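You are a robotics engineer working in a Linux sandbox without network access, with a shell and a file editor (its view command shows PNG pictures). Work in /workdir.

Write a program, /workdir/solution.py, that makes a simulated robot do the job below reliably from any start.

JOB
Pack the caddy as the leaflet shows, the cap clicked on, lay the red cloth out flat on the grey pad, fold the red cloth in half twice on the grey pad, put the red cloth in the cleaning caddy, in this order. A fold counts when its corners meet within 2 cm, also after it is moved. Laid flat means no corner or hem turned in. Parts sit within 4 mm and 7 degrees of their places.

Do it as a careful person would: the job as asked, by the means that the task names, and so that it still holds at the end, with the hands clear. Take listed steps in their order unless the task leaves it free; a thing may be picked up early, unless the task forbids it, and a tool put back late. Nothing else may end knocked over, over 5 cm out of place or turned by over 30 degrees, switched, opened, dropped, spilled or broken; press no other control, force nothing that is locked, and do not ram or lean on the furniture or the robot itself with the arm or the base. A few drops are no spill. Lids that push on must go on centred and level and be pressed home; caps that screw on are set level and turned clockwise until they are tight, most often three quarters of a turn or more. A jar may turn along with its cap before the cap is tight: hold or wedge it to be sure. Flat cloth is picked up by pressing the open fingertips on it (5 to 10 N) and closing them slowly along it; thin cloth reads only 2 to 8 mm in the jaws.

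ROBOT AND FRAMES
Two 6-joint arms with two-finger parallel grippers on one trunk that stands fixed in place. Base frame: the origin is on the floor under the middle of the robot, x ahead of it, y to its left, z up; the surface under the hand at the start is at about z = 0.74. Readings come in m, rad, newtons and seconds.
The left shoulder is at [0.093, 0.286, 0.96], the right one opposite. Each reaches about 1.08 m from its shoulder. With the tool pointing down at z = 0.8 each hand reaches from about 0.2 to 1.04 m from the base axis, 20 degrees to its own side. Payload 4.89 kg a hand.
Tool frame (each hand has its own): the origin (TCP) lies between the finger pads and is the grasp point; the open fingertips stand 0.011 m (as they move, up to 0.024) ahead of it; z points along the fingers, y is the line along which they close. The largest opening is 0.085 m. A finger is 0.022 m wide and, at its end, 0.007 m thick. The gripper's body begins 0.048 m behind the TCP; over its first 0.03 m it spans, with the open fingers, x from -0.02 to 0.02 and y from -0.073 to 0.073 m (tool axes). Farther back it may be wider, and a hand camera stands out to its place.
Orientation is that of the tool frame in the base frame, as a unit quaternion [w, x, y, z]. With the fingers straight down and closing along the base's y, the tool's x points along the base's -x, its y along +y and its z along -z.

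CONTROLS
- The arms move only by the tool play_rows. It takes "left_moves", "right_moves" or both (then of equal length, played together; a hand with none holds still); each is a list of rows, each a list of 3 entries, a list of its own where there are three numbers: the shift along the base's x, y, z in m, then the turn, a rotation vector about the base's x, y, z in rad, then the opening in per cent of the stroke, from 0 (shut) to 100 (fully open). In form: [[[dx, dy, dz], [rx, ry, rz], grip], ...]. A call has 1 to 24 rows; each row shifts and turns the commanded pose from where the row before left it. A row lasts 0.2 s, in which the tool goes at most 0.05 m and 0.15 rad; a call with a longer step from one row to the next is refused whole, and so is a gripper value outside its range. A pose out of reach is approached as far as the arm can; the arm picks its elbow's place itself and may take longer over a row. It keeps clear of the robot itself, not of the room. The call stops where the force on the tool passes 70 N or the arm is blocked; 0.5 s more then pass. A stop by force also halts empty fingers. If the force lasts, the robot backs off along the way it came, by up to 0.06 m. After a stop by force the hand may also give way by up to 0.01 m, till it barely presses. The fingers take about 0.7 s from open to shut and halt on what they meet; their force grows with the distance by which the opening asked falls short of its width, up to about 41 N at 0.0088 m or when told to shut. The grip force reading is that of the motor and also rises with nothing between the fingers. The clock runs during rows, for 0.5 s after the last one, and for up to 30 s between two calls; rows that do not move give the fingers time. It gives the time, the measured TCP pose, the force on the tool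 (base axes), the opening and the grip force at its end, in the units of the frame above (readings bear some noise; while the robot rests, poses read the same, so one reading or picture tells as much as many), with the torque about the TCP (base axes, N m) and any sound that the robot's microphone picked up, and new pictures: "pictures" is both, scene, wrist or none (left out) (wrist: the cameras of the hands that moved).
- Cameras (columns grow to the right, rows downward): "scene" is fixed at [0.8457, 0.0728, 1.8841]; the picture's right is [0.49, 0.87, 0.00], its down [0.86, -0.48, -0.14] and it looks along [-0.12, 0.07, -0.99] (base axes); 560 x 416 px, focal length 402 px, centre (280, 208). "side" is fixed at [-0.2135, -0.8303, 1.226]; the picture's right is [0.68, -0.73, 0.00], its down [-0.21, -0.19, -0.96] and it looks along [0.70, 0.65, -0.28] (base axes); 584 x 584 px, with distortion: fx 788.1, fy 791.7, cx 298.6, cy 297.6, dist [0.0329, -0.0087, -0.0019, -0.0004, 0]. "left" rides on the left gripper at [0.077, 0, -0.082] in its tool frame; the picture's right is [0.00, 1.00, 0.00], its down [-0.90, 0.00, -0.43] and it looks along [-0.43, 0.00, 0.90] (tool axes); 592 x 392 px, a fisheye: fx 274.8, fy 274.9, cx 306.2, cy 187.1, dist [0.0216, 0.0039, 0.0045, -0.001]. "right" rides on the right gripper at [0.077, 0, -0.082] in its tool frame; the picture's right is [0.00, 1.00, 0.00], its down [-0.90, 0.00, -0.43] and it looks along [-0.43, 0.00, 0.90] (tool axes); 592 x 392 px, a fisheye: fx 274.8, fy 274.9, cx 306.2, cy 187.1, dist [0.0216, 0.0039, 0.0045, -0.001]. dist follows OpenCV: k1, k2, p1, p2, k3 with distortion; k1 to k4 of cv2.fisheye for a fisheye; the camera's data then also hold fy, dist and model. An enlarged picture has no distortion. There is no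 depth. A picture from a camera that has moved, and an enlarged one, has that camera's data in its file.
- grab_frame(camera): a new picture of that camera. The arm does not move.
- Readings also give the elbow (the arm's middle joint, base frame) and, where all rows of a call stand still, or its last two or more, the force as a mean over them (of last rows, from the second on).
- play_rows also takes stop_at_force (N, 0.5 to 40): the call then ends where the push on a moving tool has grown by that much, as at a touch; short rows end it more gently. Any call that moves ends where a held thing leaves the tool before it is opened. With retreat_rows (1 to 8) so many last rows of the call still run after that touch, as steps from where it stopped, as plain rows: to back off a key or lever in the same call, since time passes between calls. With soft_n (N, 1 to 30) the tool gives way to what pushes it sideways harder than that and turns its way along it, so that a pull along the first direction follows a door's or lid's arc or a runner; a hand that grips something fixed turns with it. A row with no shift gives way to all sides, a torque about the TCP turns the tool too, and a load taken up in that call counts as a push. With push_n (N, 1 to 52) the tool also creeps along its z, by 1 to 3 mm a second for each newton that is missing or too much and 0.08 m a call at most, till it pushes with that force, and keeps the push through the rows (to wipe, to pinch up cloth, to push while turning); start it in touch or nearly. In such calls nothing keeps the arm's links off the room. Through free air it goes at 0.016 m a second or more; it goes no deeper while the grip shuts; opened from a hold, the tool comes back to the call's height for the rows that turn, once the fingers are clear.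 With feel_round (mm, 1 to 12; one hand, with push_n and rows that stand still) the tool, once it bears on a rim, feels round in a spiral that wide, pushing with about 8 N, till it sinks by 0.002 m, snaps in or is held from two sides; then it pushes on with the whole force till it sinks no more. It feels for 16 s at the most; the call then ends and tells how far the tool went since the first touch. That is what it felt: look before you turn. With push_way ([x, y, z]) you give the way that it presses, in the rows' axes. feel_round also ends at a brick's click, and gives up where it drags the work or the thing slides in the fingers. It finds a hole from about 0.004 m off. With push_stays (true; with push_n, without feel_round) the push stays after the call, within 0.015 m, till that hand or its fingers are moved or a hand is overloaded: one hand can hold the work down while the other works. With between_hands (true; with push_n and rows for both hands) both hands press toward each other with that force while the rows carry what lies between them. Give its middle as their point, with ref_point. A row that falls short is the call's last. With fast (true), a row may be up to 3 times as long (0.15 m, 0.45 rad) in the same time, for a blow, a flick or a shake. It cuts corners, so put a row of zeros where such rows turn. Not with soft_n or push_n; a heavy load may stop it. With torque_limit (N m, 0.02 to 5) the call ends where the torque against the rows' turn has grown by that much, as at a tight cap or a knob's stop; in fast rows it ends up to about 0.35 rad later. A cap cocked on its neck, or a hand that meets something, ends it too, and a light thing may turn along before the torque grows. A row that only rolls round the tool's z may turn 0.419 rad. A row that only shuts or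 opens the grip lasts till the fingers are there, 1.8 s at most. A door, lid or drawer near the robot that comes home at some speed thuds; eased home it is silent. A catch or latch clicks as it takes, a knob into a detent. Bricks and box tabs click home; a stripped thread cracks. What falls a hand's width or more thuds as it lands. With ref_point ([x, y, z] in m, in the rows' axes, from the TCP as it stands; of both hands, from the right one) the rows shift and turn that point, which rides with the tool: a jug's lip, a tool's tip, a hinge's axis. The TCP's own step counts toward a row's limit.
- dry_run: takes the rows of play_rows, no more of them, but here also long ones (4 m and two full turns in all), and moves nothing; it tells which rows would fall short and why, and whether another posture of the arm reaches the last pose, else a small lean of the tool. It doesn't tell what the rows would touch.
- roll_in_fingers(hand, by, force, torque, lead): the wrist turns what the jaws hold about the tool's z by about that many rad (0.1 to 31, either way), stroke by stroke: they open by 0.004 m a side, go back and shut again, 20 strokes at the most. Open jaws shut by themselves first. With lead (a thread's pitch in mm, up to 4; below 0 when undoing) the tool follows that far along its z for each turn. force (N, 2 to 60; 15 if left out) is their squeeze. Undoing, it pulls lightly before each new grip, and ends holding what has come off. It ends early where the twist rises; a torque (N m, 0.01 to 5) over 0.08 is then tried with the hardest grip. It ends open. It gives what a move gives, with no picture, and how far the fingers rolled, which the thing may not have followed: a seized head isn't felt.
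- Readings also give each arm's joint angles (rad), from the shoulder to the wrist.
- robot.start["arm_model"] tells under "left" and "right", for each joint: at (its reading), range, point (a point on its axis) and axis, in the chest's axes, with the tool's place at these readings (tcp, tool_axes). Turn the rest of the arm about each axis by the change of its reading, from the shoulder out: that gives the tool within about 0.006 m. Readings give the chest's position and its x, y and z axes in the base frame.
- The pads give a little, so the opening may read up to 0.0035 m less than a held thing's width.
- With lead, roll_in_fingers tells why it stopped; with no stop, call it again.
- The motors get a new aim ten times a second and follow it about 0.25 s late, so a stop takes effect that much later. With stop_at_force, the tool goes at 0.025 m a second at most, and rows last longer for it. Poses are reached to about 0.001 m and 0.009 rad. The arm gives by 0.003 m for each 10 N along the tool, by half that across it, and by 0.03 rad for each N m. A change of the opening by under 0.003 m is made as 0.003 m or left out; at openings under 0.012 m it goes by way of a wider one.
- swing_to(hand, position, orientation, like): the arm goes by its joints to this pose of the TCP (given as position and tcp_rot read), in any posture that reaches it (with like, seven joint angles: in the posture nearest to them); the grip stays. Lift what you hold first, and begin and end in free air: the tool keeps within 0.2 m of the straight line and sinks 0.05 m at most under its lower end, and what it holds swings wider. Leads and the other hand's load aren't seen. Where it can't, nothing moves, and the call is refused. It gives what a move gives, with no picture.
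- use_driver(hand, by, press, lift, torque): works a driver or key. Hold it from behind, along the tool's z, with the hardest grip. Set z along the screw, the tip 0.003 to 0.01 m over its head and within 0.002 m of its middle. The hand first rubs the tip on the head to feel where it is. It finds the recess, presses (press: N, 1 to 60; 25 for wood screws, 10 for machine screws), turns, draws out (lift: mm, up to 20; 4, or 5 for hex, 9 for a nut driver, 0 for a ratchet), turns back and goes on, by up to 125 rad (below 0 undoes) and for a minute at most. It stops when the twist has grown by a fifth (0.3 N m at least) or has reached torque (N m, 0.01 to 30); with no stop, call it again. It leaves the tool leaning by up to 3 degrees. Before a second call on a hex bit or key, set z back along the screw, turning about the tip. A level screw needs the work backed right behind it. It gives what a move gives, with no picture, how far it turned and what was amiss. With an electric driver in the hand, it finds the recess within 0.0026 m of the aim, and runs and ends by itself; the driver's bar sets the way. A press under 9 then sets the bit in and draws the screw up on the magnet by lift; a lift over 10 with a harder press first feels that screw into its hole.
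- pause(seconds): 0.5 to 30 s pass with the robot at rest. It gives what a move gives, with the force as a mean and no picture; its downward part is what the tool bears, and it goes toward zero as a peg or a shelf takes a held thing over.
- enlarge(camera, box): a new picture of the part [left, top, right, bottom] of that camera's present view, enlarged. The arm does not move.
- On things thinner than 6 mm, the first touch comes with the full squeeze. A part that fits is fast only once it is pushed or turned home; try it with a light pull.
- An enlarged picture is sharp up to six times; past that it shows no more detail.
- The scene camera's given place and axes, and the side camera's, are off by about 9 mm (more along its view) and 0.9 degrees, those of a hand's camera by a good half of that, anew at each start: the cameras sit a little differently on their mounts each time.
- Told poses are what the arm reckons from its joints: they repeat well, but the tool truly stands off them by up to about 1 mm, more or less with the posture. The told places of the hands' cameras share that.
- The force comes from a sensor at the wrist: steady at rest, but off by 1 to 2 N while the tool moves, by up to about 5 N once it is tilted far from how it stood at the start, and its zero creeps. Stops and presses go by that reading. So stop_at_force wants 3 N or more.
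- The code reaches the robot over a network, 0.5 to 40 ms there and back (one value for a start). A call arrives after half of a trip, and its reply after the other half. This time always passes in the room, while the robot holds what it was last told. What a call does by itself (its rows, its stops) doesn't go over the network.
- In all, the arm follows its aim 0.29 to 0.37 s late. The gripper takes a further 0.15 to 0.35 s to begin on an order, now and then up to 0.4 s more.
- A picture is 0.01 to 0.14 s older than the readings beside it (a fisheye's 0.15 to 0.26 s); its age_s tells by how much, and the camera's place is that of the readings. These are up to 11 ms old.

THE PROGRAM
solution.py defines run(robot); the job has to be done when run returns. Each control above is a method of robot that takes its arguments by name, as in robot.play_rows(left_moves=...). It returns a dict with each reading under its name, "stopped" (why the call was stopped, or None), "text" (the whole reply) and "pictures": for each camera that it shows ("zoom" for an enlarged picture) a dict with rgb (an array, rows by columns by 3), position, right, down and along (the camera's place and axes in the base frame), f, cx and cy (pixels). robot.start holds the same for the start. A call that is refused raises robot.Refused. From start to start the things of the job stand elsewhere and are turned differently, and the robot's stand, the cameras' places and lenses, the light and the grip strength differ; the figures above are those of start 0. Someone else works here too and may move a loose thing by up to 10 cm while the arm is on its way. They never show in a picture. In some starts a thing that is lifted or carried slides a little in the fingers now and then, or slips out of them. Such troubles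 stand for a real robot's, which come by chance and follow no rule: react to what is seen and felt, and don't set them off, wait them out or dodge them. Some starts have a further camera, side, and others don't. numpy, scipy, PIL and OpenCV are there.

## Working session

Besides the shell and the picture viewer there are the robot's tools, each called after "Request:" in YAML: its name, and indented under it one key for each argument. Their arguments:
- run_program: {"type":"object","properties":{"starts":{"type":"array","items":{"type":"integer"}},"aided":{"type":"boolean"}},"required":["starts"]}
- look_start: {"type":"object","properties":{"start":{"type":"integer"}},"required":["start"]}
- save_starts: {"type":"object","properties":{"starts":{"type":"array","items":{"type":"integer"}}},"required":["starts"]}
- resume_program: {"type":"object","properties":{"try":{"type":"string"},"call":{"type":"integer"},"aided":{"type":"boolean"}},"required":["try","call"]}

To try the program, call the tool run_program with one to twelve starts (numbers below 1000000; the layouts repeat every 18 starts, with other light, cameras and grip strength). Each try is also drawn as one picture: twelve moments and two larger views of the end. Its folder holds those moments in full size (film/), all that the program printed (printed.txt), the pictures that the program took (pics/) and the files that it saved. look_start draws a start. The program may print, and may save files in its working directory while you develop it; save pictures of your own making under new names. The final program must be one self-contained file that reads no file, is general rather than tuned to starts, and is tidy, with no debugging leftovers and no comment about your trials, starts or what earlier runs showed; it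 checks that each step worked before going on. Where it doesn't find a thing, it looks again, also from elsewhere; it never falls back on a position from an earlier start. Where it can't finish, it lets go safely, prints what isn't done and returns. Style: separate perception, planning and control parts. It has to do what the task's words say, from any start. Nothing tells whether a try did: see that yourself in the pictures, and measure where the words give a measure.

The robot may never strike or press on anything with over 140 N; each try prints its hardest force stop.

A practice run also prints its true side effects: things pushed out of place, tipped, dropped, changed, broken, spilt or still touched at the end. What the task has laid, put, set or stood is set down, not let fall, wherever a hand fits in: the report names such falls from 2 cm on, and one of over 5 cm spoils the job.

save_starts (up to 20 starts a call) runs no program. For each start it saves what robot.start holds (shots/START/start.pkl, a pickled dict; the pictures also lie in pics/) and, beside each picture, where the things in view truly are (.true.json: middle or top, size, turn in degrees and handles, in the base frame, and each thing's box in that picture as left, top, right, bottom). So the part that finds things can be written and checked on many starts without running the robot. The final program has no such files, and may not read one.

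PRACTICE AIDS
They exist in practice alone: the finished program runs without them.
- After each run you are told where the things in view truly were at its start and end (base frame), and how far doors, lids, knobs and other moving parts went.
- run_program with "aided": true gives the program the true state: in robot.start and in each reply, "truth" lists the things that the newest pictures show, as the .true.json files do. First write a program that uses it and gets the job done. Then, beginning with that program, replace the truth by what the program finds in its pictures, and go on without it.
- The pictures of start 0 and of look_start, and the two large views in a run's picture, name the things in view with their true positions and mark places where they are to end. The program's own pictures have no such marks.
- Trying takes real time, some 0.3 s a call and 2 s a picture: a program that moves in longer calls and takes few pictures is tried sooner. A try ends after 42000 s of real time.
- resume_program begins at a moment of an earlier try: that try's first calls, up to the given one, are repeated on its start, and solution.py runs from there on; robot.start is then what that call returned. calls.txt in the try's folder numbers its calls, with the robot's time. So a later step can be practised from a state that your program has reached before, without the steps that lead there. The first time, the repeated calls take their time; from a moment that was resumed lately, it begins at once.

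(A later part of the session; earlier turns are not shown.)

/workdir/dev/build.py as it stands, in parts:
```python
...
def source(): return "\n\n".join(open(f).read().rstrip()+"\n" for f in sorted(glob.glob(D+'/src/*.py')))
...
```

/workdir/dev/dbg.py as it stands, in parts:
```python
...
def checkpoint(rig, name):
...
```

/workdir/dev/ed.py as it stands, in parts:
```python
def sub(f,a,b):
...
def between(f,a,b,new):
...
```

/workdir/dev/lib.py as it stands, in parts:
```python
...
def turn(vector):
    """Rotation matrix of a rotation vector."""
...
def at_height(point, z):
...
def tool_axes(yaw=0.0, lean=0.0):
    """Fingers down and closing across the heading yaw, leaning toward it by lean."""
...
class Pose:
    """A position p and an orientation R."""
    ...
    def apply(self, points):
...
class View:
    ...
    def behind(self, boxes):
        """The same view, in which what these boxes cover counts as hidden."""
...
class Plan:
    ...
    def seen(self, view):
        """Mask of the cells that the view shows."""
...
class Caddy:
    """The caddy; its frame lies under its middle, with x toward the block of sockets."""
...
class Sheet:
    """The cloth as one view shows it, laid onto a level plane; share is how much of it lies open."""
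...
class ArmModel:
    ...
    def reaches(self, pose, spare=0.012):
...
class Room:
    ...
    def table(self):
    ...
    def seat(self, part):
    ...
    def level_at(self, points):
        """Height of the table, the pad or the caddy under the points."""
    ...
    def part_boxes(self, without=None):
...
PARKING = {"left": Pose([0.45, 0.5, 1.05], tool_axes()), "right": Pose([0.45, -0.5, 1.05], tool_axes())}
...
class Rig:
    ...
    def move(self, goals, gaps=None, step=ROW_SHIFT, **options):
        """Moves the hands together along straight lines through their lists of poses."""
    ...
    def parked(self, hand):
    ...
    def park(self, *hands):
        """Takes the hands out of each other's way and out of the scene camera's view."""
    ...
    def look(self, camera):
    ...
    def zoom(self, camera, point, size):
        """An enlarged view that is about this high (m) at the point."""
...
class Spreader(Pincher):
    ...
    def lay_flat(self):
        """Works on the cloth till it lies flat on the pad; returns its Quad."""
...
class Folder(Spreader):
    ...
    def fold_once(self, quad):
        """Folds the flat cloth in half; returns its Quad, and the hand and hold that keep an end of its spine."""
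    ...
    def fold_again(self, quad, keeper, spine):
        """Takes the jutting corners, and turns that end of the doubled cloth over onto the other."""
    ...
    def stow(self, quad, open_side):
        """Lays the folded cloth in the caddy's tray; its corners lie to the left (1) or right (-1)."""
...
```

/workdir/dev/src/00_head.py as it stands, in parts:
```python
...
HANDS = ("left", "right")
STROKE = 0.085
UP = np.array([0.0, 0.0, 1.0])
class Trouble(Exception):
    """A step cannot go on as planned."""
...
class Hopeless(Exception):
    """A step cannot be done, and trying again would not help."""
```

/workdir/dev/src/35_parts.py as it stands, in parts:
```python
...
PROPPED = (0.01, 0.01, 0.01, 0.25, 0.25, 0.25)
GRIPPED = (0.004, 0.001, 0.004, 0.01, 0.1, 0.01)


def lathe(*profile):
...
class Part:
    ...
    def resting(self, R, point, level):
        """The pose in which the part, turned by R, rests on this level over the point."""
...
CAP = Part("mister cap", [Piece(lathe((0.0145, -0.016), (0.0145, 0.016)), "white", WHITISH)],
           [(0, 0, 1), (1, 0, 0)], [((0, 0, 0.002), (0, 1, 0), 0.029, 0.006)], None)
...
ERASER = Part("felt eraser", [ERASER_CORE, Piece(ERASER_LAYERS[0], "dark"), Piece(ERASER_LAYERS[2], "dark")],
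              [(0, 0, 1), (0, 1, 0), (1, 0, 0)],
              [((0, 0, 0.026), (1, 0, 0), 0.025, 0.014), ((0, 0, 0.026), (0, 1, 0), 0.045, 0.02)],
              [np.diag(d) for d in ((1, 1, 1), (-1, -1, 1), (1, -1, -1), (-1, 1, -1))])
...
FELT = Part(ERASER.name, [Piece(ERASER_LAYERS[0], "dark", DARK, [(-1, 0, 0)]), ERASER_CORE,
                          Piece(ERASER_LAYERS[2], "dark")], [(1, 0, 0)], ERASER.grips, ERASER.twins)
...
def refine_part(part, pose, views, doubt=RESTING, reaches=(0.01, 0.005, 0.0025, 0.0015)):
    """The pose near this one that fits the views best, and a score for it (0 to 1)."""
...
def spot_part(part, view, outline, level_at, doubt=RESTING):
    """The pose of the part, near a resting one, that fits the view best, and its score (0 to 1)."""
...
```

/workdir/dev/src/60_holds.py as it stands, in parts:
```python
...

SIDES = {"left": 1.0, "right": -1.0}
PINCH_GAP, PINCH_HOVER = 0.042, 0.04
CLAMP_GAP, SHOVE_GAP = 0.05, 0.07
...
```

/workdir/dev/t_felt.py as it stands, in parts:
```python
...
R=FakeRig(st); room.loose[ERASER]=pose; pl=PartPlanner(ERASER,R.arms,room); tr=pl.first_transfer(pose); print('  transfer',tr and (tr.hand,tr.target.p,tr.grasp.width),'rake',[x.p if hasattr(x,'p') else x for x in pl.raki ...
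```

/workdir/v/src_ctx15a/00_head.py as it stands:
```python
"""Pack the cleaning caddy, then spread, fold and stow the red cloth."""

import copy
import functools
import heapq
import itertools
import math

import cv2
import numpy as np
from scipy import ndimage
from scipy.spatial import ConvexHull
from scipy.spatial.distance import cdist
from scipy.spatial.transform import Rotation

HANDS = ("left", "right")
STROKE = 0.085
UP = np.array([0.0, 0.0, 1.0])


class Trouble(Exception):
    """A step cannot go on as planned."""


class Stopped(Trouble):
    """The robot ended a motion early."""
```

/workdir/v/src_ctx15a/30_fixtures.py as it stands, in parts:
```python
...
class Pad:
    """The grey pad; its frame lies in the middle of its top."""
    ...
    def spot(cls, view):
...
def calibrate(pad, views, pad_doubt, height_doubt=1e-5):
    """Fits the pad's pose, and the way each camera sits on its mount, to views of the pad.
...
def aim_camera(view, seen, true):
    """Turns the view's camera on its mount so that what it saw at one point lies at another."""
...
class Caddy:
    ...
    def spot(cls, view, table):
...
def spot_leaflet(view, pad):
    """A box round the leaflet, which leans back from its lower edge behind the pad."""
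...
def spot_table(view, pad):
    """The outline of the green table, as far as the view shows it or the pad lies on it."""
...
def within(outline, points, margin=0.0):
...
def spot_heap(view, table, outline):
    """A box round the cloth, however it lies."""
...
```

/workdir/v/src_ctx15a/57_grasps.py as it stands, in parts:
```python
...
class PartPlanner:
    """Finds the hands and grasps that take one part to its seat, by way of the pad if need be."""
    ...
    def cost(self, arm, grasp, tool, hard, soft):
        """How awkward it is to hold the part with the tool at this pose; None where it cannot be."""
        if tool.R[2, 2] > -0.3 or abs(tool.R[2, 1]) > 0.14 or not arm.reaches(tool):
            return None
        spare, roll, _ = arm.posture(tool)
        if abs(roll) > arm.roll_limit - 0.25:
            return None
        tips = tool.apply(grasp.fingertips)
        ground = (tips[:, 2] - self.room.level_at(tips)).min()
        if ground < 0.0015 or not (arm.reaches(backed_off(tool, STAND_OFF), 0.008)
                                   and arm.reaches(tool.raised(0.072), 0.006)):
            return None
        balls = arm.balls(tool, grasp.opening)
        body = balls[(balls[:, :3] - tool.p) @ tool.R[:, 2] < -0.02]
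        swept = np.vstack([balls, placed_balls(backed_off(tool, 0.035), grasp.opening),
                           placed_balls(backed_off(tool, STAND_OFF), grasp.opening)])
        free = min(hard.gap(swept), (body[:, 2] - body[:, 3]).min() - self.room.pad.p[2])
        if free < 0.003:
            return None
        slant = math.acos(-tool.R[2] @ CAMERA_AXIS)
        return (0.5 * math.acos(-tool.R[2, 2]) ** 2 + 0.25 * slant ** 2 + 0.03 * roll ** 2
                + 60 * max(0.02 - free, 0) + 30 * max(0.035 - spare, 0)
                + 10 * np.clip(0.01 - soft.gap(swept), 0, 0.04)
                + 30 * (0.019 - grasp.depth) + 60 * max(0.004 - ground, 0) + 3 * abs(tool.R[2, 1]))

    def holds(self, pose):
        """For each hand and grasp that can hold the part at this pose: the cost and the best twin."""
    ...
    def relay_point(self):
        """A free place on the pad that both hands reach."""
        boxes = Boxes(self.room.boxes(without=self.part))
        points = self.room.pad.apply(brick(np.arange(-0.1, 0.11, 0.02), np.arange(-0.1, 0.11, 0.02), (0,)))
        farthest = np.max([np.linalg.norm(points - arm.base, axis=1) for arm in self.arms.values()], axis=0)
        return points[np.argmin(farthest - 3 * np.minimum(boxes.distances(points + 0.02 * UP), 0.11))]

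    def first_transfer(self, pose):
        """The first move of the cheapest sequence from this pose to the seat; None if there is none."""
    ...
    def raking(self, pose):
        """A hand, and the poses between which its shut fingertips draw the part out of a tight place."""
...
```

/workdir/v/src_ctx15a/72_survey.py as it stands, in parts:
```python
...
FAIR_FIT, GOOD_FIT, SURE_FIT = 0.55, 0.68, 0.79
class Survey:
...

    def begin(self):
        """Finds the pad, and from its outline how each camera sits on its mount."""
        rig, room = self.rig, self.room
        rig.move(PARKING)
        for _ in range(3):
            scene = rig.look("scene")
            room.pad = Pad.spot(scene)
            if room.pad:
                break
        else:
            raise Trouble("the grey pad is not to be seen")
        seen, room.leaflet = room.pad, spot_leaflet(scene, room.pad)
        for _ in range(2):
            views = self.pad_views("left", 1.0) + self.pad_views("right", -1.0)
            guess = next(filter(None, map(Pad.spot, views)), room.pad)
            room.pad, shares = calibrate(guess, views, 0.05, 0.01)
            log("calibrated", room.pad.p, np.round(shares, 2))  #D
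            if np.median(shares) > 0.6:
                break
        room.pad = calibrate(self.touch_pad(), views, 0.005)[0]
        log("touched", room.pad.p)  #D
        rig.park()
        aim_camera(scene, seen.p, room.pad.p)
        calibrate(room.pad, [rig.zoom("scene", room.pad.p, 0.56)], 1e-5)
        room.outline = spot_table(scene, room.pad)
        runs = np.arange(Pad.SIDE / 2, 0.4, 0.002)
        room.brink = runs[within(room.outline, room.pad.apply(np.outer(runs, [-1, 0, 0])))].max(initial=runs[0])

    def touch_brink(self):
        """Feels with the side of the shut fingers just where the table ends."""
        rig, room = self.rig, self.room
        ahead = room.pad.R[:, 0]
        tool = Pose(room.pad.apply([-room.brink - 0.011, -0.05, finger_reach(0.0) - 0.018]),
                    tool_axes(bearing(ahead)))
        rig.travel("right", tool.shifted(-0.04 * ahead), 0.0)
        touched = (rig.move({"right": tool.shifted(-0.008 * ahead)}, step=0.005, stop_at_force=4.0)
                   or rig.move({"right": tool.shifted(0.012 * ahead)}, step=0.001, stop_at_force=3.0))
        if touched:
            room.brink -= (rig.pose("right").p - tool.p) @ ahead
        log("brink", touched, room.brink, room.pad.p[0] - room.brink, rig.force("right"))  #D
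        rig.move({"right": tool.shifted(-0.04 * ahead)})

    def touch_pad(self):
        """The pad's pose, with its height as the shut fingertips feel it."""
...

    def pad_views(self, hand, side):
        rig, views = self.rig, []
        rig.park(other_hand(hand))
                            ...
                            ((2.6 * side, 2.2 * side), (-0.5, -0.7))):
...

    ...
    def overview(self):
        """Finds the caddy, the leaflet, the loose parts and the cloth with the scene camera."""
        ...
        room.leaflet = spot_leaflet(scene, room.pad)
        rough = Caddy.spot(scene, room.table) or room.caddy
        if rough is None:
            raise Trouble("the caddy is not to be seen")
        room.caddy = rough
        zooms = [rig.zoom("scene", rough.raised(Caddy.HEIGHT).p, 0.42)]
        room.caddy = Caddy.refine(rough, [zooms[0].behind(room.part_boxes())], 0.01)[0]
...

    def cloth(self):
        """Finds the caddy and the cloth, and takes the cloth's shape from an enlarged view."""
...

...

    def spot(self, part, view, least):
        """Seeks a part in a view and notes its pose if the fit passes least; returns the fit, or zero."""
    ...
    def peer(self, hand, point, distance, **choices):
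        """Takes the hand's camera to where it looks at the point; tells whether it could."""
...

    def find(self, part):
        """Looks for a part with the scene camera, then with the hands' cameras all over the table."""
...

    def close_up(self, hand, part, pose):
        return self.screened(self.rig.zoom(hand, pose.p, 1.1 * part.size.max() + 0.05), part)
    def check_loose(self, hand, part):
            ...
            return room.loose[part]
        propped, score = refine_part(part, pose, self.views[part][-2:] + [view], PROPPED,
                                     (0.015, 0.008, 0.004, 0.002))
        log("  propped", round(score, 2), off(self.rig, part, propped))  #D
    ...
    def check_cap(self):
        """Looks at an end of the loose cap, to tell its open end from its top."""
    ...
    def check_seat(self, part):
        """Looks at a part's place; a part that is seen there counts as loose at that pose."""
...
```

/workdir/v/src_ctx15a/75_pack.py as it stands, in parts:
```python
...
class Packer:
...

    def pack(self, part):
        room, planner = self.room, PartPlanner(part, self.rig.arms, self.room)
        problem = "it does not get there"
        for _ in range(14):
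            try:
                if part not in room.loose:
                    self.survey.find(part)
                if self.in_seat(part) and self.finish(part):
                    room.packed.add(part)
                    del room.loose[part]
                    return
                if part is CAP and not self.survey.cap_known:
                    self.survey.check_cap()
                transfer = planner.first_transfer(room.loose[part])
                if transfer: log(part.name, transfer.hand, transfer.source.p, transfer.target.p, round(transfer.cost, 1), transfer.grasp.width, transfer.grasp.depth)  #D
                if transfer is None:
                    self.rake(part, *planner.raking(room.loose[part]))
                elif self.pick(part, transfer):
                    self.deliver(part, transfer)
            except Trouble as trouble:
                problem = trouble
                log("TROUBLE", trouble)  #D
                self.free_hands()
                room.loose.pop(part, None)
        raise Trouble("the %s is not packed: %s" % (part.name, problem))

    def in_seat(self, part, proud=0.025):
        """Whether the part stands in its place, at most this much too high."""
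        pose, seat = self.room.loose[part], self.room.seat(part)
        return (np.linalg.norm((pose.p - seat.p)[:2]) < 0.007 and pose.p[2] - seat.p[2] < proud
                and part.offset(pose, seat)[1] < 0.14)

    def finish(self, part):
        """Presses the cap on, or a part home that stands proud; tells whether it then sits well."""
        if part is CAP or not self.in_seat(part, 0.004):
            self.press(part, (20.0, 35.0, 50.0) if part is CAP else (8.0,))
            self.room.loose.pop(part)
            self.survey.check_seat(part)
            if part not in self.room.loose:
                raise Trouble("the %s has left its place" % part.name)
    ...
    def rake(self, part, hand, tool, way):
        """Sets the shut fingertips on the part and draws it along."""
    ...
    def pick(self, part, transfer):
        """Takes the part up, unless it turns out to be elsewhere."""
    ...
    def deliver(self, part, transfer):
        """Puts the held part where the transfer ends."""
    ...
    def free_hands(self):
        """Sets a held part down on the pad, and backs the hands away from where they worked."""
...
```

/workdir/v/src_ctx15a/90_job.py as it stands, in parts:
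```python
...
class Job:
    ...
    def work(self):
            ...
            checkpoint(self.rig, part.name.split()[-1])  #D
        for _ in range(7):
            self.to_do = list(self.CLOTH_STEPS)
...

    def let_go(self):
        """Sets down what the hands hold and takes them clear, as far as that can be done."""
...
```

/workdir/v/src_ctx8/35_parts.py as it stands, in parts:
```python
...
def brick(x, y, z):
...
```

```bash
cd /workdir/dev; python3 - <<'E'
from ed import *
sub('57_grasps.py','''        if tool.R[2, 2] > -0.3 or abs(tool.R[2, 1]) > 0.14 or not arm.reaches(tool):''','''        if tool.R[2, 2] > -0.3 or abs(tool.R[2, 1]) > (0.14 if self.part.round else 0.35) or not arm.reaches(tool):''')
E
python3 build.py; cat >> t_felt.py <<'E'
o=pl.holds(pose); print(len(o), sorted((round(v[0],2),k[0],k[1].width,k[1].depth) for k,v in o.items())[:5])
for yaw in (0,0.8,1.57):
  for name,pt in (('tray',room.caddy.apply(Caddy.TRAY_MIDDLE)),('tray corner',room.caddy.apply(Caddy.TRAY_MIDDLE+[0.045,0.05,0])),('pad edge',room.pad.apply([-0.16,0.05,0])),('pad',room.pad.p)):
    q=ERASER.resting(turn(UP*yaw)@ERASER.rests[2],pt,pt[2]); room.loose[ERASER]=q; t=time.time(); tr=pl.first_transfer(q)
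    print(name,yaw,tr and (tr.hand,tr.target.p,tr.target.R[2].round(1),tr.grasp.width,tr.grasp.depth,(tr.source@tr.grasp.tool).R[:,2].round(2),(tr.source@tr.grasp.tool).R[:,0].round(2)),round(time.time()-t,1))
E
python3 t_felt.py | tail -14; cat t_plan.py | head -40
```

```text
3119 lines
  transfer ('right', array([ 0.8749, -0.2976,  0.7909]), 0.045) rake ['right', array([ 0.8031, -0.2304,  0.8208]), array([-0.0932,  0.9956,  0.    ])]
48 [(np.float64(1.75), 'right', 0.045, 0.008), (np.float64(1.76), 'right', 0.045, 0.008), (np.float64(1.77), 'right', 0.045, 0.008), (np.float64(1.78), 'right', 0.045, 0.013), (np.float64(1.83), 'right', 0.045, 0.008)]
tray 0 ('right', array([ 0.8749, -0.2976,  0.7909]), array([0., 0., 1.]), 0.045, 0.003, array([ 0.5 ,  0.  , -0.87]), array([-0.87, -0.  , -0.5 ])) 0.2
tray corner 0 ('right', array([ 0.8749, -0.2976,  0.7909]), array([0., 0., 1.]), 0.045, 0.003, array([ 0.5 ,  0.  , -0.87]), array([-0.87, -0.  , -0.5 ])) 3.1
pad edge 0 ('right', array([ 0.8749, -0.2976,  0.7909]), array([0., 0., 1.]), 0.045, 0.008, array([ 0.5 ,  0.  , -0.87]), array([-0.87, -0.  , -0.5 ])) 0.2
pad 0 ('right', array([ 0.8749, -0.2976,  0.7909]), array([0., 0., 1.]), 0.045, 0.003, array([ 0.5 ,  0.  , -0.87]), array([-0.87, -0.  , -0.5 ])) 0.2
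tray 0.8 ('right', array([ 0.8749, -0.2976,  0.7909]), array([0., 0., 1.]), 0.045, 0.003, array([ 0.35,  0.36, -0.87]), array([-0.6 , -0.62, -0.5 ])) 0.1
tray corner 0.8 ('right', array([ 0.8749, -0.2976,  0.7909]), array([0., 0., 1.]), 0.045, 0.003, array([ 0.35,  0.36, -0.87]), array([-0.6 , -0.62, -0.5 ])) 0.2
pad edge 0.8 ('right', array([ 0.8749, -0.2976,  0.7909]), array([0., 0., 1.]), 0.045, 0.003, array([ 0.35,  0.36, -0.87]), array([-0.6 , -0.62, -0.5 ])) 0.2
pad 0.8 ('right', array([ 0.8749, -0.2976,  0.7909]), array([0., 0., 1.]), 0.045, 0.003, array([ 0.35,  0.36, -0.87]), array([-0.6 , -0.62, -0.5 ])) 0.2
tray 1.57 ('right', array([ 0.8749, -0.2976,  0.7909]), array([0., 0., 1.]), 0.045, 0.003, array([-0.  , -0.5 , -0.87]), array([ 0.  ,  0.87, -0.5 ])) 0.2
tray corner 1.57 ('right', array([ 0.8749, -0.2976,  0.7909]), array([0., 0., 1.]), 0.045, 0.003, array([ 0.  ,  0.5 , -0.87]), array([-0.  , -0.87, -0.5 ])) 3.2
pad edge 1.57 ('right', array([ 0.8749, -0.2976,  0.7909]), array([0., 0., 1.]), 0.045, 0.003, array([ 0.  ,  0.5 , -0.87]), array([-0.  , -0.87, -0.5 ])) 0.2
pad 1.57 ('right', array([ 0.8749, -0.2976,  0.7909]), array([0., 0., 1.]), 0.045, 0.003, array([ 0.  ,  0.5 , -0.87]), array([-0.  , -0.87, -0.5 ])) 0.2
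from tools import *
import time
for s in map(int,sys.argv[1:]):
    st=pickle.load(open(f'/workdir/shots/{s}/start.pkl','rb')); R=FakeRig(st)
    T={}
    for f in glob.glob(f'/workdir/shots/{s}/pics/*.true.json'):
        d=json.load(open(f))
        for t in (d if isinstance(d,list) else d['things']):
            T.setdefault(t['name'],{}).update(t)
    room=Room(); room.pad=Pose(T['grey pad']['top']); c=T['cleaning caddy']
    room.caddy=Pose(room.pad.p+[-0.01,-0.31,-0.004]); room.leaflet=spot_leaflet(R.view('scene',st['pictures']['scene']),room.pad)
    room.leaflet=Box(Pose(room.pad.apply([0.2,0,0]),turn([0,0.55,0]))@Pose([0.05,0,0.16]),(0.1,0.46,0.38))
    cl=T['red cloth']; room.heap=Box(Pose(cl['centre']),(0.16,0.22,0.06))
    for p in PARTS:
        t=T[p.name]; yaw=math.radians(t.get('yaw',0))
        R0=p.rests[0]
        if p is BRUSH:
            R0=turn([-math.pi/2,0,0]).T; yaw=wrap(yaw-math.pi/2,math.pi)
        room.loose[p]=p.resting(turn(UP*yaw)@R0,t['centre'],0.74)
    print(s,room.pad.p)
    for p in PARTS:
        pl=PartPlanner(p,R.arms,room)
        for k in range(4):
            t0=time.time()
            try: tr=pl.first_transfer(room.loose[p])
            except Trouble as e: print('   !!!!!',e,room.loose[p].p); break
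            a,b=tr.source@tr.grasp.tool,tr.target@tr.grasp.tool; arm=R.arms[tr.hand]; t1=time.time()
            other=R.arms['left' if tr.hand=='right' else 'right'].balls(Pose([0.45,0.5 if tr.hand=='right' else -0.5,1.05],tool_axes()),0.085)
            final=np.linalg.norm(tr.target.p-room.seat(p).p)<0.001
            try: rt=plan_route(arm,a.raised(0.045),b.raised(0.069 if final else 0.045),tr.grasp.width,room,other,(p,tr.grasp.tool.inverse())); top=max(q.p[2] for q in rt)
            except Trouble as e: top=-1; rt=[]
            ln=lambda q:round(math.degrees(math.acos(-q.R[2,2])))
            print(f'  {p.name:14s}{tr.hand:6s} cost {tr.cost:.1f} w {tr.grasp.width} d {tr.grasp.depth} from {a.p.round(3)} lean {ln(a)} roll {arm.roll(a):.1f} to {b.p.round(3)} lean {ln(b)} roll {arm.roll(b):.1f} top {top:.3f} n {len(rt)} {t1-t0:.1f}s {time.time()-t1:.1f}s')
            if final: break
            room.loose[p]=tr.target
        del room.loose[p]; room.packed.add(p)
```

```bash
cd /workdir/dev; python3 - <<'E'
from ed import *
between('72_survey.py','    def begin(self):','        for _ in range(2):\n            views = self.pad_views','''    def begin(self):
        """Finds the pad and the table, and from the pad's outline how each camera sits on its mount."""
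        rig, room = self.rig, self.room
        rig.move(PARKING)
        scene = rig.look("scene")
        room.pad = seen = Pad.spot(scene) or self.search_pad()
        room.leaflet = spot_leaflet(scene, room.pad)
''')
sub('72_survey.py','''        room.pad = calibrate(self.touch_pad(), views, 0.005)[0]
        log("touched", room.pad.p)  #D
        rig.park()
        aim_camera(scene, seen.p, room.pad.p)
        calibrate(room.pad, [rig.zoom("scene", room.pad.p, 0.56)], 1e-5)
        room.outline = spot_table(scene, room.pad)
        runs = np.arange(Pad.SIDE / 2, 0.4, 0.002)
        room.brink = runs[within(room.outline, room.pad.apply(np.outer(runs, [-1, 0, 0])))].max(initial=runs[0])
''','''        room.pad = calibrate(self.touch_pad(), views, 0.005)[0]
        log("touched", room.pad.p)  #D
        rig.park()
        aim_camera(scene, seen.p, room.pad.p)
        calibrate(room.pad, [rig.zoom("scene", room.pad.p, 0.56)], 1e-5)
        room.outline = spot_table(scene, room.pad)
        runs = np.arange(Pad.SIDE / 2, 0.4, 0.002)
        room.brink = runs[within(room.outline, room.pad.apply(np.outer(runs, [-1, 0, 0])))].max(initial=runs[0])
        self.touch_brink()

    def search_pad(self):
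        """Looks for the pad again, then with each hand's camera from high up."""
        rig = self.rig
        pad = Pad.spot(rig.look("scene"))
        for hand in HANDS:
            if pad is None:
                rig.move({hand: Pose([0.55, 0.12 * SIDES[hand], 1.15], tool_axes())})
                pad = Pad.spot(rig.look(hand))
                rig.move({hand: PARKING[hand]})
        if pad is None:
            raise Hopeless("the grey pad is not to be seen")
        return pad
''')
sub('72_survey.py','''        rough = Caddy.spot(scene, room.table) or room.caddy
        if rough is None:
            raise Trouble("the caddy is not to be seen")
        room.caddy = rough
''','''        room.caddy = rough = Caddy.spot(scene, room.table) or room.caddy or self.search_caddy()
''')
between('72_survey.py','    def cloth(self):','    def spot(self, part','''    def sweep(self, near):
        """Yields slanting views of the whole table, taken with the hands from a point outward and from two sides."""
        pad = self.room.pad
        grid = pad.apply(brick((-0.08, 0.14), (-0.55, -0.3, 0.0, 0.3, 0.55), (0.0,)))
        points = [at_height(near, pad.p[2])] + sorted(grid, key=lambda point: np.linalg.norm(point - near))
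        for yaws, point in itertools.product(((0.0, 0.6, -0.6), (1.3, -1.3)), points):
            hand = HANDS[int(point[1] < pad.p[1])]
            if self.peer(hand, point, 0.36, yaws=yaws, leans=(0.3, 0.45, 0.15, 0.0)):
                yield self.rig.zoom(hand, point, 0.42)

    def search_caddy(self):
        """Looks for the caddy with the hands' cameras."""
        for view in self.sweep(self.room.pad.p):
            caddy = Caddy.spot(self.rig.look(view.camera.name), self.room.table)
            if caddy:
                self.rig.park()
                return caddy
        raise Hopeless("the caddy is not to be seen")

    def cloth(self):
        """Finds the caddy and the cloth, and takes the cloth's shape; with a hand's camera if need be."""
        room = self.room
        self.overview()
        for view in itertools.chain([None], self.sweep(room.pad.p)):
            if view:
                room.heap = spot_heap(view.behind(room.part_boxes()), room.table, room.outline)
            if room.heap:
                middle = at_height(room.heap.pose.p, room.level_at(room.heap.pose.p) + 0.002)
                size = max(2 * np.linalg.norm(room.heap.half[:2]) + 0.06, 0.3)
                sheet = self.cloth_round(middle, size, view.camera.name if view else "scene")
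                if sheet.share:
                    return sheet
        raise Hopeless("the cloth is not to be seen")

    def cloth_round(self, middle, size, camera="scene"):
        """The cloth as an enlarged view of this size shows it round a point."""
        view = self.rig.zoom(camera, middle, size).behind(self.room.part_boxes() + [self.room.leaflet])
        return Sheet(view, middle, size + 0.04, self.room.outline)

''')
between('72_survey.py','    def find(self, part):','    def close_up(self','''    def find(self, part, near):
        """Looks for a part from above, in its seat, in the caddy, and from a point on all over the table."""
        room = self.room
        self.overview()
        if part not in room.loose or np.linalg.norm((room.loose[part].p - room.seat(part).p)[:2]) < 0.03:
            self.check_seat(part)
        if part not in room.loose:
            self.check_tray(part)
        if part not in room.loose and not any(self.spot(part, view, GOOD_FIT) for view in self.sweep(near)):
            raise Hopeless("the %s is not to be seen" % part.name)

    def check_tray(self, part):
        """Seeks a part that has fallen into the caddy or onto its walls, from above and then from aside."""
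        rig, room = self.rig, self.room
        rig.park()
        view = rig.zoom("scene", room.caddy.p, 0.42).behind(room.part_boxes() + [room.leaflet])
        pose, score = max((spot_part(model, view, room.outline, lambda _: room.table + height, PROPPED)
                           for model in ([part, FELT] if part is ERASER else [part])
                           for height in (Caddy.FLOOR, Caddy.WALL_HEIGHT)), key=lambda fit: fit[1])
        log("  on the caddy", round(score, 2), pose and off(rig, part, pose))  #D
        if score > FAIR_FIT and self.peer("right", pose.p, 0.24, leans=np.arange(0.2, 0.9, 0.1)):
            views = [view, self.close_up("right", part, pose)]
            pose, score = refine_part(part, pose, views, PROPPED, WIDE_REACHES)
            log("  from aside", round(score, 2), off(rig, part, pose))  #D
            if score > FAIR_FIT + 0.05:
                room.loose[part], self.views[part] = pose, views

''')
sub('72_survey.py','''        propped, score = refine_part(part, pose, self.views[part][-2:] + [view], PROPPED,
                                     (0.015, 0.008, 0.004, 0.002))''','''        propped, score = refine_part(part, pose, self.views[part][-2:] + [view], PROPPED, WIDE_REACHES)''')
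sub('35_parts.py','''GRIPPED = (0.004, 0.001, 0.004, 0.01, 0.1, 0.01)
''','''GRIPPED = (0.004, 0.001, 0.004, 0.01, 0.1, 0.01)
WIDE_REACHES = (0.015, 0.008, 0.004, 0.002)
''')
sub('60_holds.py','''SIDES = {"left": 1.0, "right": -1.0}
''','')
sub('00_head.py','''STROKE = 0.085''','''SIDES = {"left": 1.0, "right": -1.0}
STROKE = 0.085''')
sub('72_survey.py','''self.pad_views("left", 1.0) + self.pad_views("right", -1.0)''','''self.pad_views("left") + self.pad_views("right")''')
sub('72_survey.py','''    def pad_views(self, hand, side):
        rig, views = self.rig, []''','''    def pad_views(self, hand):
        """Views of the pad from all round, taken with one hand."""
        rig, side, views = self.rig, SIDES[hand], []''')
between('75_pack.py','    def pack(self, part):','    def in_seat(self','''    def pack(self, part):
        """Moves the part till it is seen to sit in its place."""
        room, planner, problem = self.room, PartPlanner(part, self.rig.arms, self.room), None
        near = room.pad.p
        for _ in range(16):
            try:
                if problem:
                    self.free_hands()
                    room.loose.pop(part, None)
                    problem = None
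                if self.advance(part, planner, near):
                    room.packed.add(part)
                    del room.loose[part]
                    return
            except Trouble as trouble:
                log("TROUBLE", trouble)  #D
                print("Trying again, as %s." % trouble)
                problem = trouble
                near = next((self.rig.pose(hand).p for hand in HANDS if not self.rig.parked(hand)), near)
        raise Hopeless("the %s does not get into its place" % part.name)

    def advance(self, part, planner, near):
        """Takes the part one move nearer to its seat; tells whether it sat there already."""
        room = self.room
        if part not in room.loose:
            self.survey.find(part, near)
        if self.in_seat(part) and self.finish(part):
            return True
        if part is CAP and not self.survey.cap_known:
            self.survey.check_cap()
        transfer = planner.first_transfer(room.loose[part])
        if transfer: log(part.name, transfer.hand, transfer.source.p, transfer.target.p, round(transfer.cost, 1), transfer.grasp.width, transfer.grasp.depth)  #D
        if transfer is None:
            self.rake(part, *planner.raking(room.loose[part]))
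        elif self.pick(part, transfer):
            self.deliver(part, transfer)
        return False

''')
sub('75_pack.py','''        room, planner, problem = self.room, PartPlanner(part, self.rig.arms, self.room), None
        near = room.pad.p
''','''        room, planner = self.room, PartPlanner(part, self.rig.arms, self.room)
        troubled, near = False, room.pad.p
''')
sub('75_pack.py','''                if problem:
                    self.free_hands()
                    room.loose.pop(part, None)
                    problem = None
''','''                if troubled:
                    self.free_hands()
                    room.loose.pop(part, None)
                    troubled = False
''')
sub('75_pack.py','''                problem = trouble
''','''                troubled = True
''')
sub('57_grasps.py','brick(np.arange(-0.1, 0.11, 0.02), np.arange(-0.1, 0.11, 0.02), (0,))','brick(np.arange(-0.06, 0.11, 0.02), np.arange(-0.1, 0.11, 0.02), (0,))')
between('90_job.py','        for _ in range(7):','    def let_go','''        for attempt in range(8):
            self.to_do = list(self.CLOTH_STEPS)
            try:
                if attempt:
                    self.folder.free_hands()
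                return self.see_to_cloth()
            except Trouble as trouble:
                print("Starting afresh with the cloth, as %s." % trouble)
                log("TROUBLE afresh", trouble)  #D
        raise Hopeless("the cloth does not come out right")

    def see_to_cloth(self):
        quad = self.folder.lay_flat()
        checkpoint(self.rig, "flat")  #D
        self.to_do.pop(0)
        quad, keeper, spine = self.folder.fold_once(quad)
        self.to_do.pop(0)
        quad = self.folder.fold_again(quad, keeper, spine)
        self.to_do.pop(0)
        self.folder.stow(quad, -SIDES[keeper])
        self.to_do.pop(0)

''')
sub('90_job.py','''    except Trouble as trouble:
        log("GIVING UP", trouble)  #D
        print("Giving up, as %s." % trouble)''','''    except (Trouble, Hopeless) as reason:
        log("GIVING UP", reason)  #D
        print("Giving up, as %s." % reason)''')
E
python3 build.py; sed -n 100,118p src/30_fixtures.py; cat fake.py | head -70; cat fake_stow.py; sed -i 's/try: tr=pl.first_transfer(room.loose\[p\])/tr=pl.first_transfer(room.loose[p])/; s/            except Trouble as e: print(.   !!!!!.,e,room.loose\[p\].p); break/            if tr is None: print("   !!!!!",p.name,room.loose[p].p); break/' t_plan.py; sed -i 's/room=Room(); room.pad/room=Room(); room.brink=0.19; room.pad/' t_plan.py; timeout 500 python3 t_plan.py 0 1 2 3 4 5 6 7 8 9 10 11 12 13 14 15 16 17 | grep -E "^[0-9]|!!|top -1|cost [4-9]" | cut -c1-170
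```

```text
3148 lines
        foot = Edges.frame(np.zeros(3), cls.SIZE, WOODEN, 0.008)
        return edges + top + foot.only(((eye - foot.points) * foot.outward).sum(1) > 0.02)

    @classmethod
    def spot(cls, view, table):
        plan = Plan(at_height(WORK_AREA[0], table + 0.025), WORK_AREA[1], 0.005)
        colours = Colours(plan.picture(view))
        score, pose = best_rectangle(plan, colours.wood, ~colours.wood, cls.SIZE,
                                     np.radians(np.arange(-90, 90, 4)))
        if score < 0.65:
            return None
        guesses = [Pose(at_height(pose.p, table), pose.R @ turn(UP * a)) for a in (0, math.pi)]
        return max((cls.refine(g, [view], 0.02) for g in guesses), key=lambda fit: fit[1])[0]

    @classmethod
    def refine(cls, pose, views, reach=0.005):
        return fit_pose(cls, pose, views, [reach, reach, 0.0007, 0, 0, 4 * reach],
                        [r for r in (0.02, 0.01, 0.005, 0.0025, 0.0015) if r <= reach])

"""dry test of the cloth control with a kinematic stand-in robot"""
import sys; sys.path.insert(0,'/workdir'); import os; os.makedirs('/tmp/fk',exist_ok=True)
import t_cloth, solution as s, numpy as np, pickle, copy
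from scipy.spatial.transform import Rotation
D=t_cloth.D; os.chdir('/tmp/fk'); open('log.txt','w')
class Bot:
    def __init__(b,st): b.start=st; b.r={k:copy.deepcopy(v) for k,v in st.items()}; b.r['stopped']=None; b.r['text']=''; b.rows=0
    def play_rows(b,**k):
        for h in s.HANDS:
            rows=k.get(h+'_moves',[]); assert len(rows)<=24
            for i,(d,r,g) in enumerate(rows):
                assert np.linalg.norm(d)<=0.05 and np.linalg.norm(r)<=0.15 and 0<=g<=100,(d,r,g)
                b.r[h+'_position']=(np.array(b.r[h+'_position'])+d).tolist(); w,x,y,z=b.r[h+'_tcp_rot']
                x,y,z,w=(Rotation.from_rotvec(r)*Rotation.from_quat([x,y,z,w])).as_quat(); b.r[h+'_tcp_rot']=[w,x,y,z]; b.r[h+'_finger_gap']=max(g*0.00085,0.008)
            if rows: b.r[h+'_wrist_force']=[0,0,k.get('push_n',0)]; n=len(rows)
        b.r['time_s']+=0.2*n+0.5
        if k.get('stop_at_force')==3.0 and abs(b.r['left_position'][1]-b.r['right_position'][1])>0.22: return dict(b.r,stopped='as much as was asked')
        return dict(b.r)
    def pause(b,seconds): return dict(b.r)
s.TIPS[0]=False; s.hung=lambda *a:0; s.corners_now=lambda *a:0; s.balance=lambda *a:0; s.shot=lambda *a:0; s.checkpoint=lambda *a:0; s.corner_spread=lambda *a:0; s.LIMIT[0]=1e9
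for n in map(int,sys.argv[1:]):
    R,room,T=t_cloth.setup(n); r2=s.Room(); r2.pad=s.Pose(room.pad.p); r2.caddy=s.Pose(room.caddy.p); r2.packed=set(s.PARTS); r2.leaflet=room.leaflet; r2.outline=np.array([[-1,0,room.pad.p[0]-0.19]])
    bot=Bot(pickle.load(open(f'/workdir/shots/{n}/start.pkl','rb'))); rig=s.Rig(bot,r2); f=s.Folder(rig,r2,None); rig.move(s.PARKING); m=r2.pad.p+[0,0.01,0.002]
    def tr(tag,fn):
        t=bot.r['time_s']
        try: fn(); rig.park()
        except s.Trouble as e:
            import traceback; print(n,tag,'TROUBLE',e,[(x.name,x.line[:50]) for x in traceback.extract_tb(e.__traceback__)][2:5]); f.free_hands()
        return '%s %.0f'%(tag,bot.r['time_s']-t)
    out=[]
    def Q(m,a,b,yaw=0):
        q=t_cloth.Q(m,a,b,yaw); S=s.Sheet.__new__(s.Sheet); c=q.corners; S.outline=np.vstack([np.linspace(c[i],c[(i+1)%4],100) for i in range(4)]); S.depth=lambda p: np.ones(len(p)); S.share=0.25; S.reach=lambda *a: 0.0; q.blunt=np.zeros(4); q.sheet=S; q.flaw=lambda f:None; return q
    import glob
    cur=[Q(m,.2,.2)]; f.planner=s.ClothPlanner(rig.arms,r2); s.inspected=lambda *a:0
    def cloth(): rig.park(); return cur[0].sheet
    hol=[0]
    def hollow(h): hol[0]+=1; return hol[0]%3==0
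    class Sv: track_caddy=staticmethod(lambda b: None); cloth_middle=staticmethod(lambda: m+[np.random.choice([-0.13,0,0]),0,0]); hollow_under=staticmethod(hollow)
    Sv.cloth=staticmethod(cloth); f.survey=Sv; s.Quad=lambda sh: cur[0]
    if os.environ.get('SPREAD'):
      cur[0]=Q(m+[-0.09,0.02,0],.2,.296,0.05)
      for fn in ['027_start0/sheet01','027_start0/sheet03','027_start4/sheet01','027_start4/sheet03','027_start4/sheet05','027_start4/sheet08','026_start0/sheet05','031_start3/sheet08']:
        S=t_cloth.rebuild(pickle.load(open(f'/workdir/runs/{fn}.pkl','rb'))); S.__class__=s.Sheet; S=t_cloth.moved(S,(np.array(T['red cloth']['centre']) if fn.endswith('01') else m+[-0.05,0.05,0])-S.outline.mean(0))
        if fn.startswith('031'): f.opener=s.Opener(corner=S.outline.mean(0)+[-0.06,0.07,0])
        g=f.opener.grabs(S,None)
        out.append(tr(fn[8:]+str([len(x.places) for x in g]),lambda: out.append(next((i for i,x in enumerate(g) if f.open_out(x)),'NO WAY'))))
    cur[0]=Q(m,.148,.148)
    out.append(tr('f1',lambda: f.fold_once(Q(m,.296,.296))))
    for yaw in (0.02,-0.02): out.append(tr('f2',lambda: out.append(f.fold_again(Q(m+[-0.035,0,0],.148,.296,yaw))[1])))
    for side in (1,-1):
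      cur[0]=Q(r2.caddy.apply(s.Caddy.TRAY_MIDDLE)+[0.01*side,0.005,0],.15,.15,-0.15*side)
      out.append(tr('stow%d'%side,lambda: f.stow(Q(m+[-0.035,0,0],.148,.148,-0.2*side),side)))
    print(n,out)
q0=cur[0]; cur[0]=Q(s.at_height([r2.pad.p[0]-0.19+0.063,q0.middle[1]],0.746),.126,.148,0.02); f.check_stowed=lambda: rig.park()
f.stow(q0,-sd)
0 [0.78  0.015 0.744]
  mister cap    left   cost 4.4 w 0.029 d 0.008 from [0.95  0.402 0.768] lean 50 roll -1.4 to [ 0.869 -0.217  0.876] lean 50 roll -2.7 top 0.952 n 18 1.9s 0.2s
  dusting brush right  cost 4.7 w 0.038 d -0.001 from [0.617 0.335 0.766] lean 40 roll -2.7 to [ 0.857 -0.367  0.85 ] lean 50 roll -0.1 top 0.942 n 34 0.7s 0.2s
1 [ 0.78  -0.135  0.744]
  dusting brush right  cost 5.2 w 0.038 d -0.001 from [0.671 0.139 0.77 ] lean 20 roll 0.6 to [ 0.853 -0.517  0.843] lean 70 roll -0.1 top 0.977 n 21 0.5s 0.1s
2 [ 0.78  -0.035  0.744]
  mister bottle right  cost 4.2 w 0.042 d 0.019 from [0.908 0.216 0.817] lean 50 roll -0.2 to [ 0.873 -0.277  0.825] lean 50 roll 0.0 top 0.906 n 16 1.0s 0.1s
  mister cap    left   cost 5.5 w 0.029 d 0.003 from [0.863 0.403 0.771] lean 50 roll -1.0 to [ 0.867 -0.264  0.879] lean 50 roll -2.8 top 0.956 n 20 2.2s 0.1s
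  dusting brush right  cost 4.7 w 0.038 d -0.001 from [0.615 0.212 0.766] lean 40 roll -2.6 to [ 0.857 -0.417  0.85 ] lean 50 roll -0.1 top 0.968 n 30 0.8s 0.2s
3 [ 0.78  -0.035  0.744]
  mister cap    left   cost 5.2 w 0.029 d 0.003 from [0.938 0.288 0.771] lean 50 roll -1.3 to [ 0.867 -0.264  0.879] lean 50 roll -2.8 top 0.955 n 18 2.1s 0.1s
  dusting brush right  cost 4.6 w 0.038 d -0.001 from [0.6   0.234 0.766] lean 40 roll -2.4 to [ 0.857 -0.417  0.85 ] lean 50 roll -0.1 top 0.972 n 30 0.5s 0.2s
4 [0.78  0.015 0.744]
  mister cap    left   cost 4.3 w 0.029 d 0.008 from [0.876 0.473 0.768] lean 50 roll -0.8 to [ 0.869 -0.217  0.876] lean 50 roll -2.7 top 0.953 n 21 1.0s 0.1s
  dusting brush right  cost 4.6 w 0.038 d -0.001 from [0.612 0.315 0.766] lean 40 roll -2.4 to [ 0.857 -0.367  0.85 ] lean 50 roll -0.1 top 0.972 n 30 0.7s 0.2s
5 [ 0.83  -0.085  0.744]
  mister cap    right  cost 4.0 w 0.029 d 0.008 from [0.89  0.13  0.771] lean 30 roll 2.7 to [ 0.925 -0.335  0.879] lean 30 roll 1.3 top 0.953 n 15 0.9s 0.1s
  dusting brush right  cost 4.5 w 0.038 d -0.001 from [ 0.787 -0.055  0.77 ] lean 40 roll 1.1 to [ 0.907 -0.467  0.85 ] lean 50 roll -0.2 top 0.929 n 19 0.5s 0.1s
6 [ 0.83  -0.085  0.744]
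  dusting brush right  cost 4.7 w 0.038 d -0.001 from [0.673 0.222 0.766] lean 40 roll -2.5 to [ 0.907 -0.467  0.85 ] lean 50 roll -0.2 top 0.930 n 31 0.5s 0.2s
7 [0.78  0.015 0.744]
  mister cap    left   cost 4.4 w 0.029 d 0.008 from [0.879 0.415 0.768] lean 50 roll -0.8 to [ 0.869 -0.217  0.876] lean 50 roll -2.7 top 0.951 n 21 1.0s 0.1s
  dusting brush right  cost 4.7 w 0.038 d -0.001 from [0.627 0.307 0.766] lean 40 roll -2.6 to [ 0.857 -0.367  0.85 ] lean 50 roll -0.1 top 0.931 n 33 0.5s 0.2s
8 [ 0.78  -0.035  0.744]
  mister cap    left   cost 5.2 w 0.029 d -0.001 from [0.91  0.327 0.773] lean 50 roll -1.3 to [ 0.866 -0.261  0.881] lean 50 roll -2.8 top 0.957 n 18 1.8s 0.1s
  dusting brush right  cost 4.7 w 0.038 d -0.001 from [0.609 0.28  0.766] lean 40 roll -2.6 to [ 0.857 -0.417  0.85 ] lean 50 roll -0.1 top 0.972 n 31 0.5s 0.2s
9 [ 0.78  -0.035  0.744]
  mister cap    left   cost 5.2 w 0.029 d -0.001 from [0.995 0.344 0.773] lean 50 roll -1.8 to [ 0.866 -0.261  0.881] lean 50 roll -2.8 top 0.958 n 19 1.6s 0.1s
  felt eraser   right  cost 4.4 w 0.025 d 0.008 from [0.835 0.194 0.822] lean 30 roll 0.1 to [ 0.867 -0.348  0.83 ] lean 30 roll -0.1 top 1.014 n 16 0.2s 0.1s
  dusting brush right  cost 4.5 w 0.038 d -0.001 from [ 0.737 -0.025  0.77 ] lean 40 roll 1.1 to [ 0.857 -0.417  0.85 ] lean 50 roll -0.1 top 0.929 n 19 0.5s 0.1s
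10 [0.78  0.015 0.744]
  mister cap    left   cost 4.3 w 0.029 d 0.008 from [0.747 0.457 0.768] lean 50 roll -0.4 to [ 0.869 -0.217  0.876] lean 50 roll -2.7 top 0.945 n 21 1.0s 0.1s
  dusting brush right  cost 4.6 w 0.038 d -0.001 from [0.599 0.265 0.766] lean 40 roll -2.4 to [ 0.857 -0.367  0.85 ] lean 50 roll -0.1 top 0.931 n 33 0.5s 0.2s
11 [0.78  0.065 0.744]
  mister cap    left   cost 4.0 w 0.029 d 0.008 from [0.948 0.463 0.77 ] lean 40 roll -1.5 to [ 0.87  -0.169  0.878] lean 40 roll -2.6 top 0.954 n 19 0.9s 0.1s
  dusting brush right  cost 4.7 w 0.038 d -0.001 from [0.614 0.337 0.766] lean 40 roll -2.5 to [ 0.857 -0.317  0.85 ] lean 50 roll -0.0 top 0.968 n 30 0.5s 0.1s
12 [ 0.78  -0.035  0.744]
  mister cap    right  cost 4.7 w 0.029 d 0.003 from [0.85  0.227 0.773] lean 40 roll 2.6 to [ 0.878 -0.289  0.881] lean 40 roll 1.0 top 0.958 n 17 1.9s 0.1s
  dusting brush right  cost 4.5 w 0.038 d -0.001 from [ 0.737 -0.025  0.77 ] lean 40 roll 1.1 to [ 0.857 -0.417  0.85 ] lean 50 roll -0.1 top 0.929 n 19 0.5s 0.1s
13 [ 0.78  -0.035  0.744]
  mister cap    left   cost 5.2 w 0.029 d 0.003 from [0.96  0.4   0.771] lean 50 roll -1.3 to [ 0.867 -0.264  0.879] lean 50 roll -2.8 top 0.956 n 20 1.7s 0.1s
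  dusting brush right  cost 4.7 w 0.038 d -0.001 from [0.618 0.266 0.766] lean 40 roll -2.7 to [ 0.857 -0.417  0.85 ] lean 50 roll -0.1 top 0.972 n 32 0.5s 0.2s
14 [0.78  0.065 0.744]
  dusting brush right  cost 4.5 w 0.038 d -0.001 from [ 0.737 -0.025  0.77 ] lean 40 roll 1.1 to [ 0.857 -0.317  0.85 ] lean 50 roll -0.0 top 0.951 n 18 0.5s 0.1s
15 [ 0.78  -0.135  0.744]
  mister cap    right  cost 4.0 w 0.029 d 0.008 from [0.923 0.09  0.771] lean 30 roll 2.7 to [ 0.877 -0.384  0.879] lean 30 roll 1.0 top 0.954 n 15 0.9s 0.1s
  dusting brush right  cost 4.5 w 0.038 d -0.001 from [ 0.75  -0.092  0.77 ] lean 40 roll 0.5 to [ 0.857 -0.517  0.85 ] lean 50 roll -0.2 top 0.972 n 17 0.1s 0.1s
16 [ 0.78  -0.035  0.744]
  mister cap    left   cost 5.2 w 0.029 d -0.001 from [0.927 0.385 0.773] lean 50 roll -1.2 to [ 0.866 -0.261  0.881] lean 50 roll -2.8 top 0.958 n 20 1.7s 0.1s
  dusting brush right  cost 4.5 w 0.038 d -0.001 from [ 0.737 -0.025  0.77 ] lean 40 roll 1.1 to [ 0.857 -0.417  0.85 ] lean 50 roll -0.1 top 0.929 n 19 0.5s 0.1s
17 [ 0.83  -0.035  0.744]
  dusting brush right  cost 4.5 w 0.038 d -0.001 from [ 0.787 -0.025  0.77 ] lean 40 roll 1.1 to [ 0.907 -0.417  0.85 ] lean 50 roll -0.1 top 0.929 n 19 0.5s 0.1s
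```

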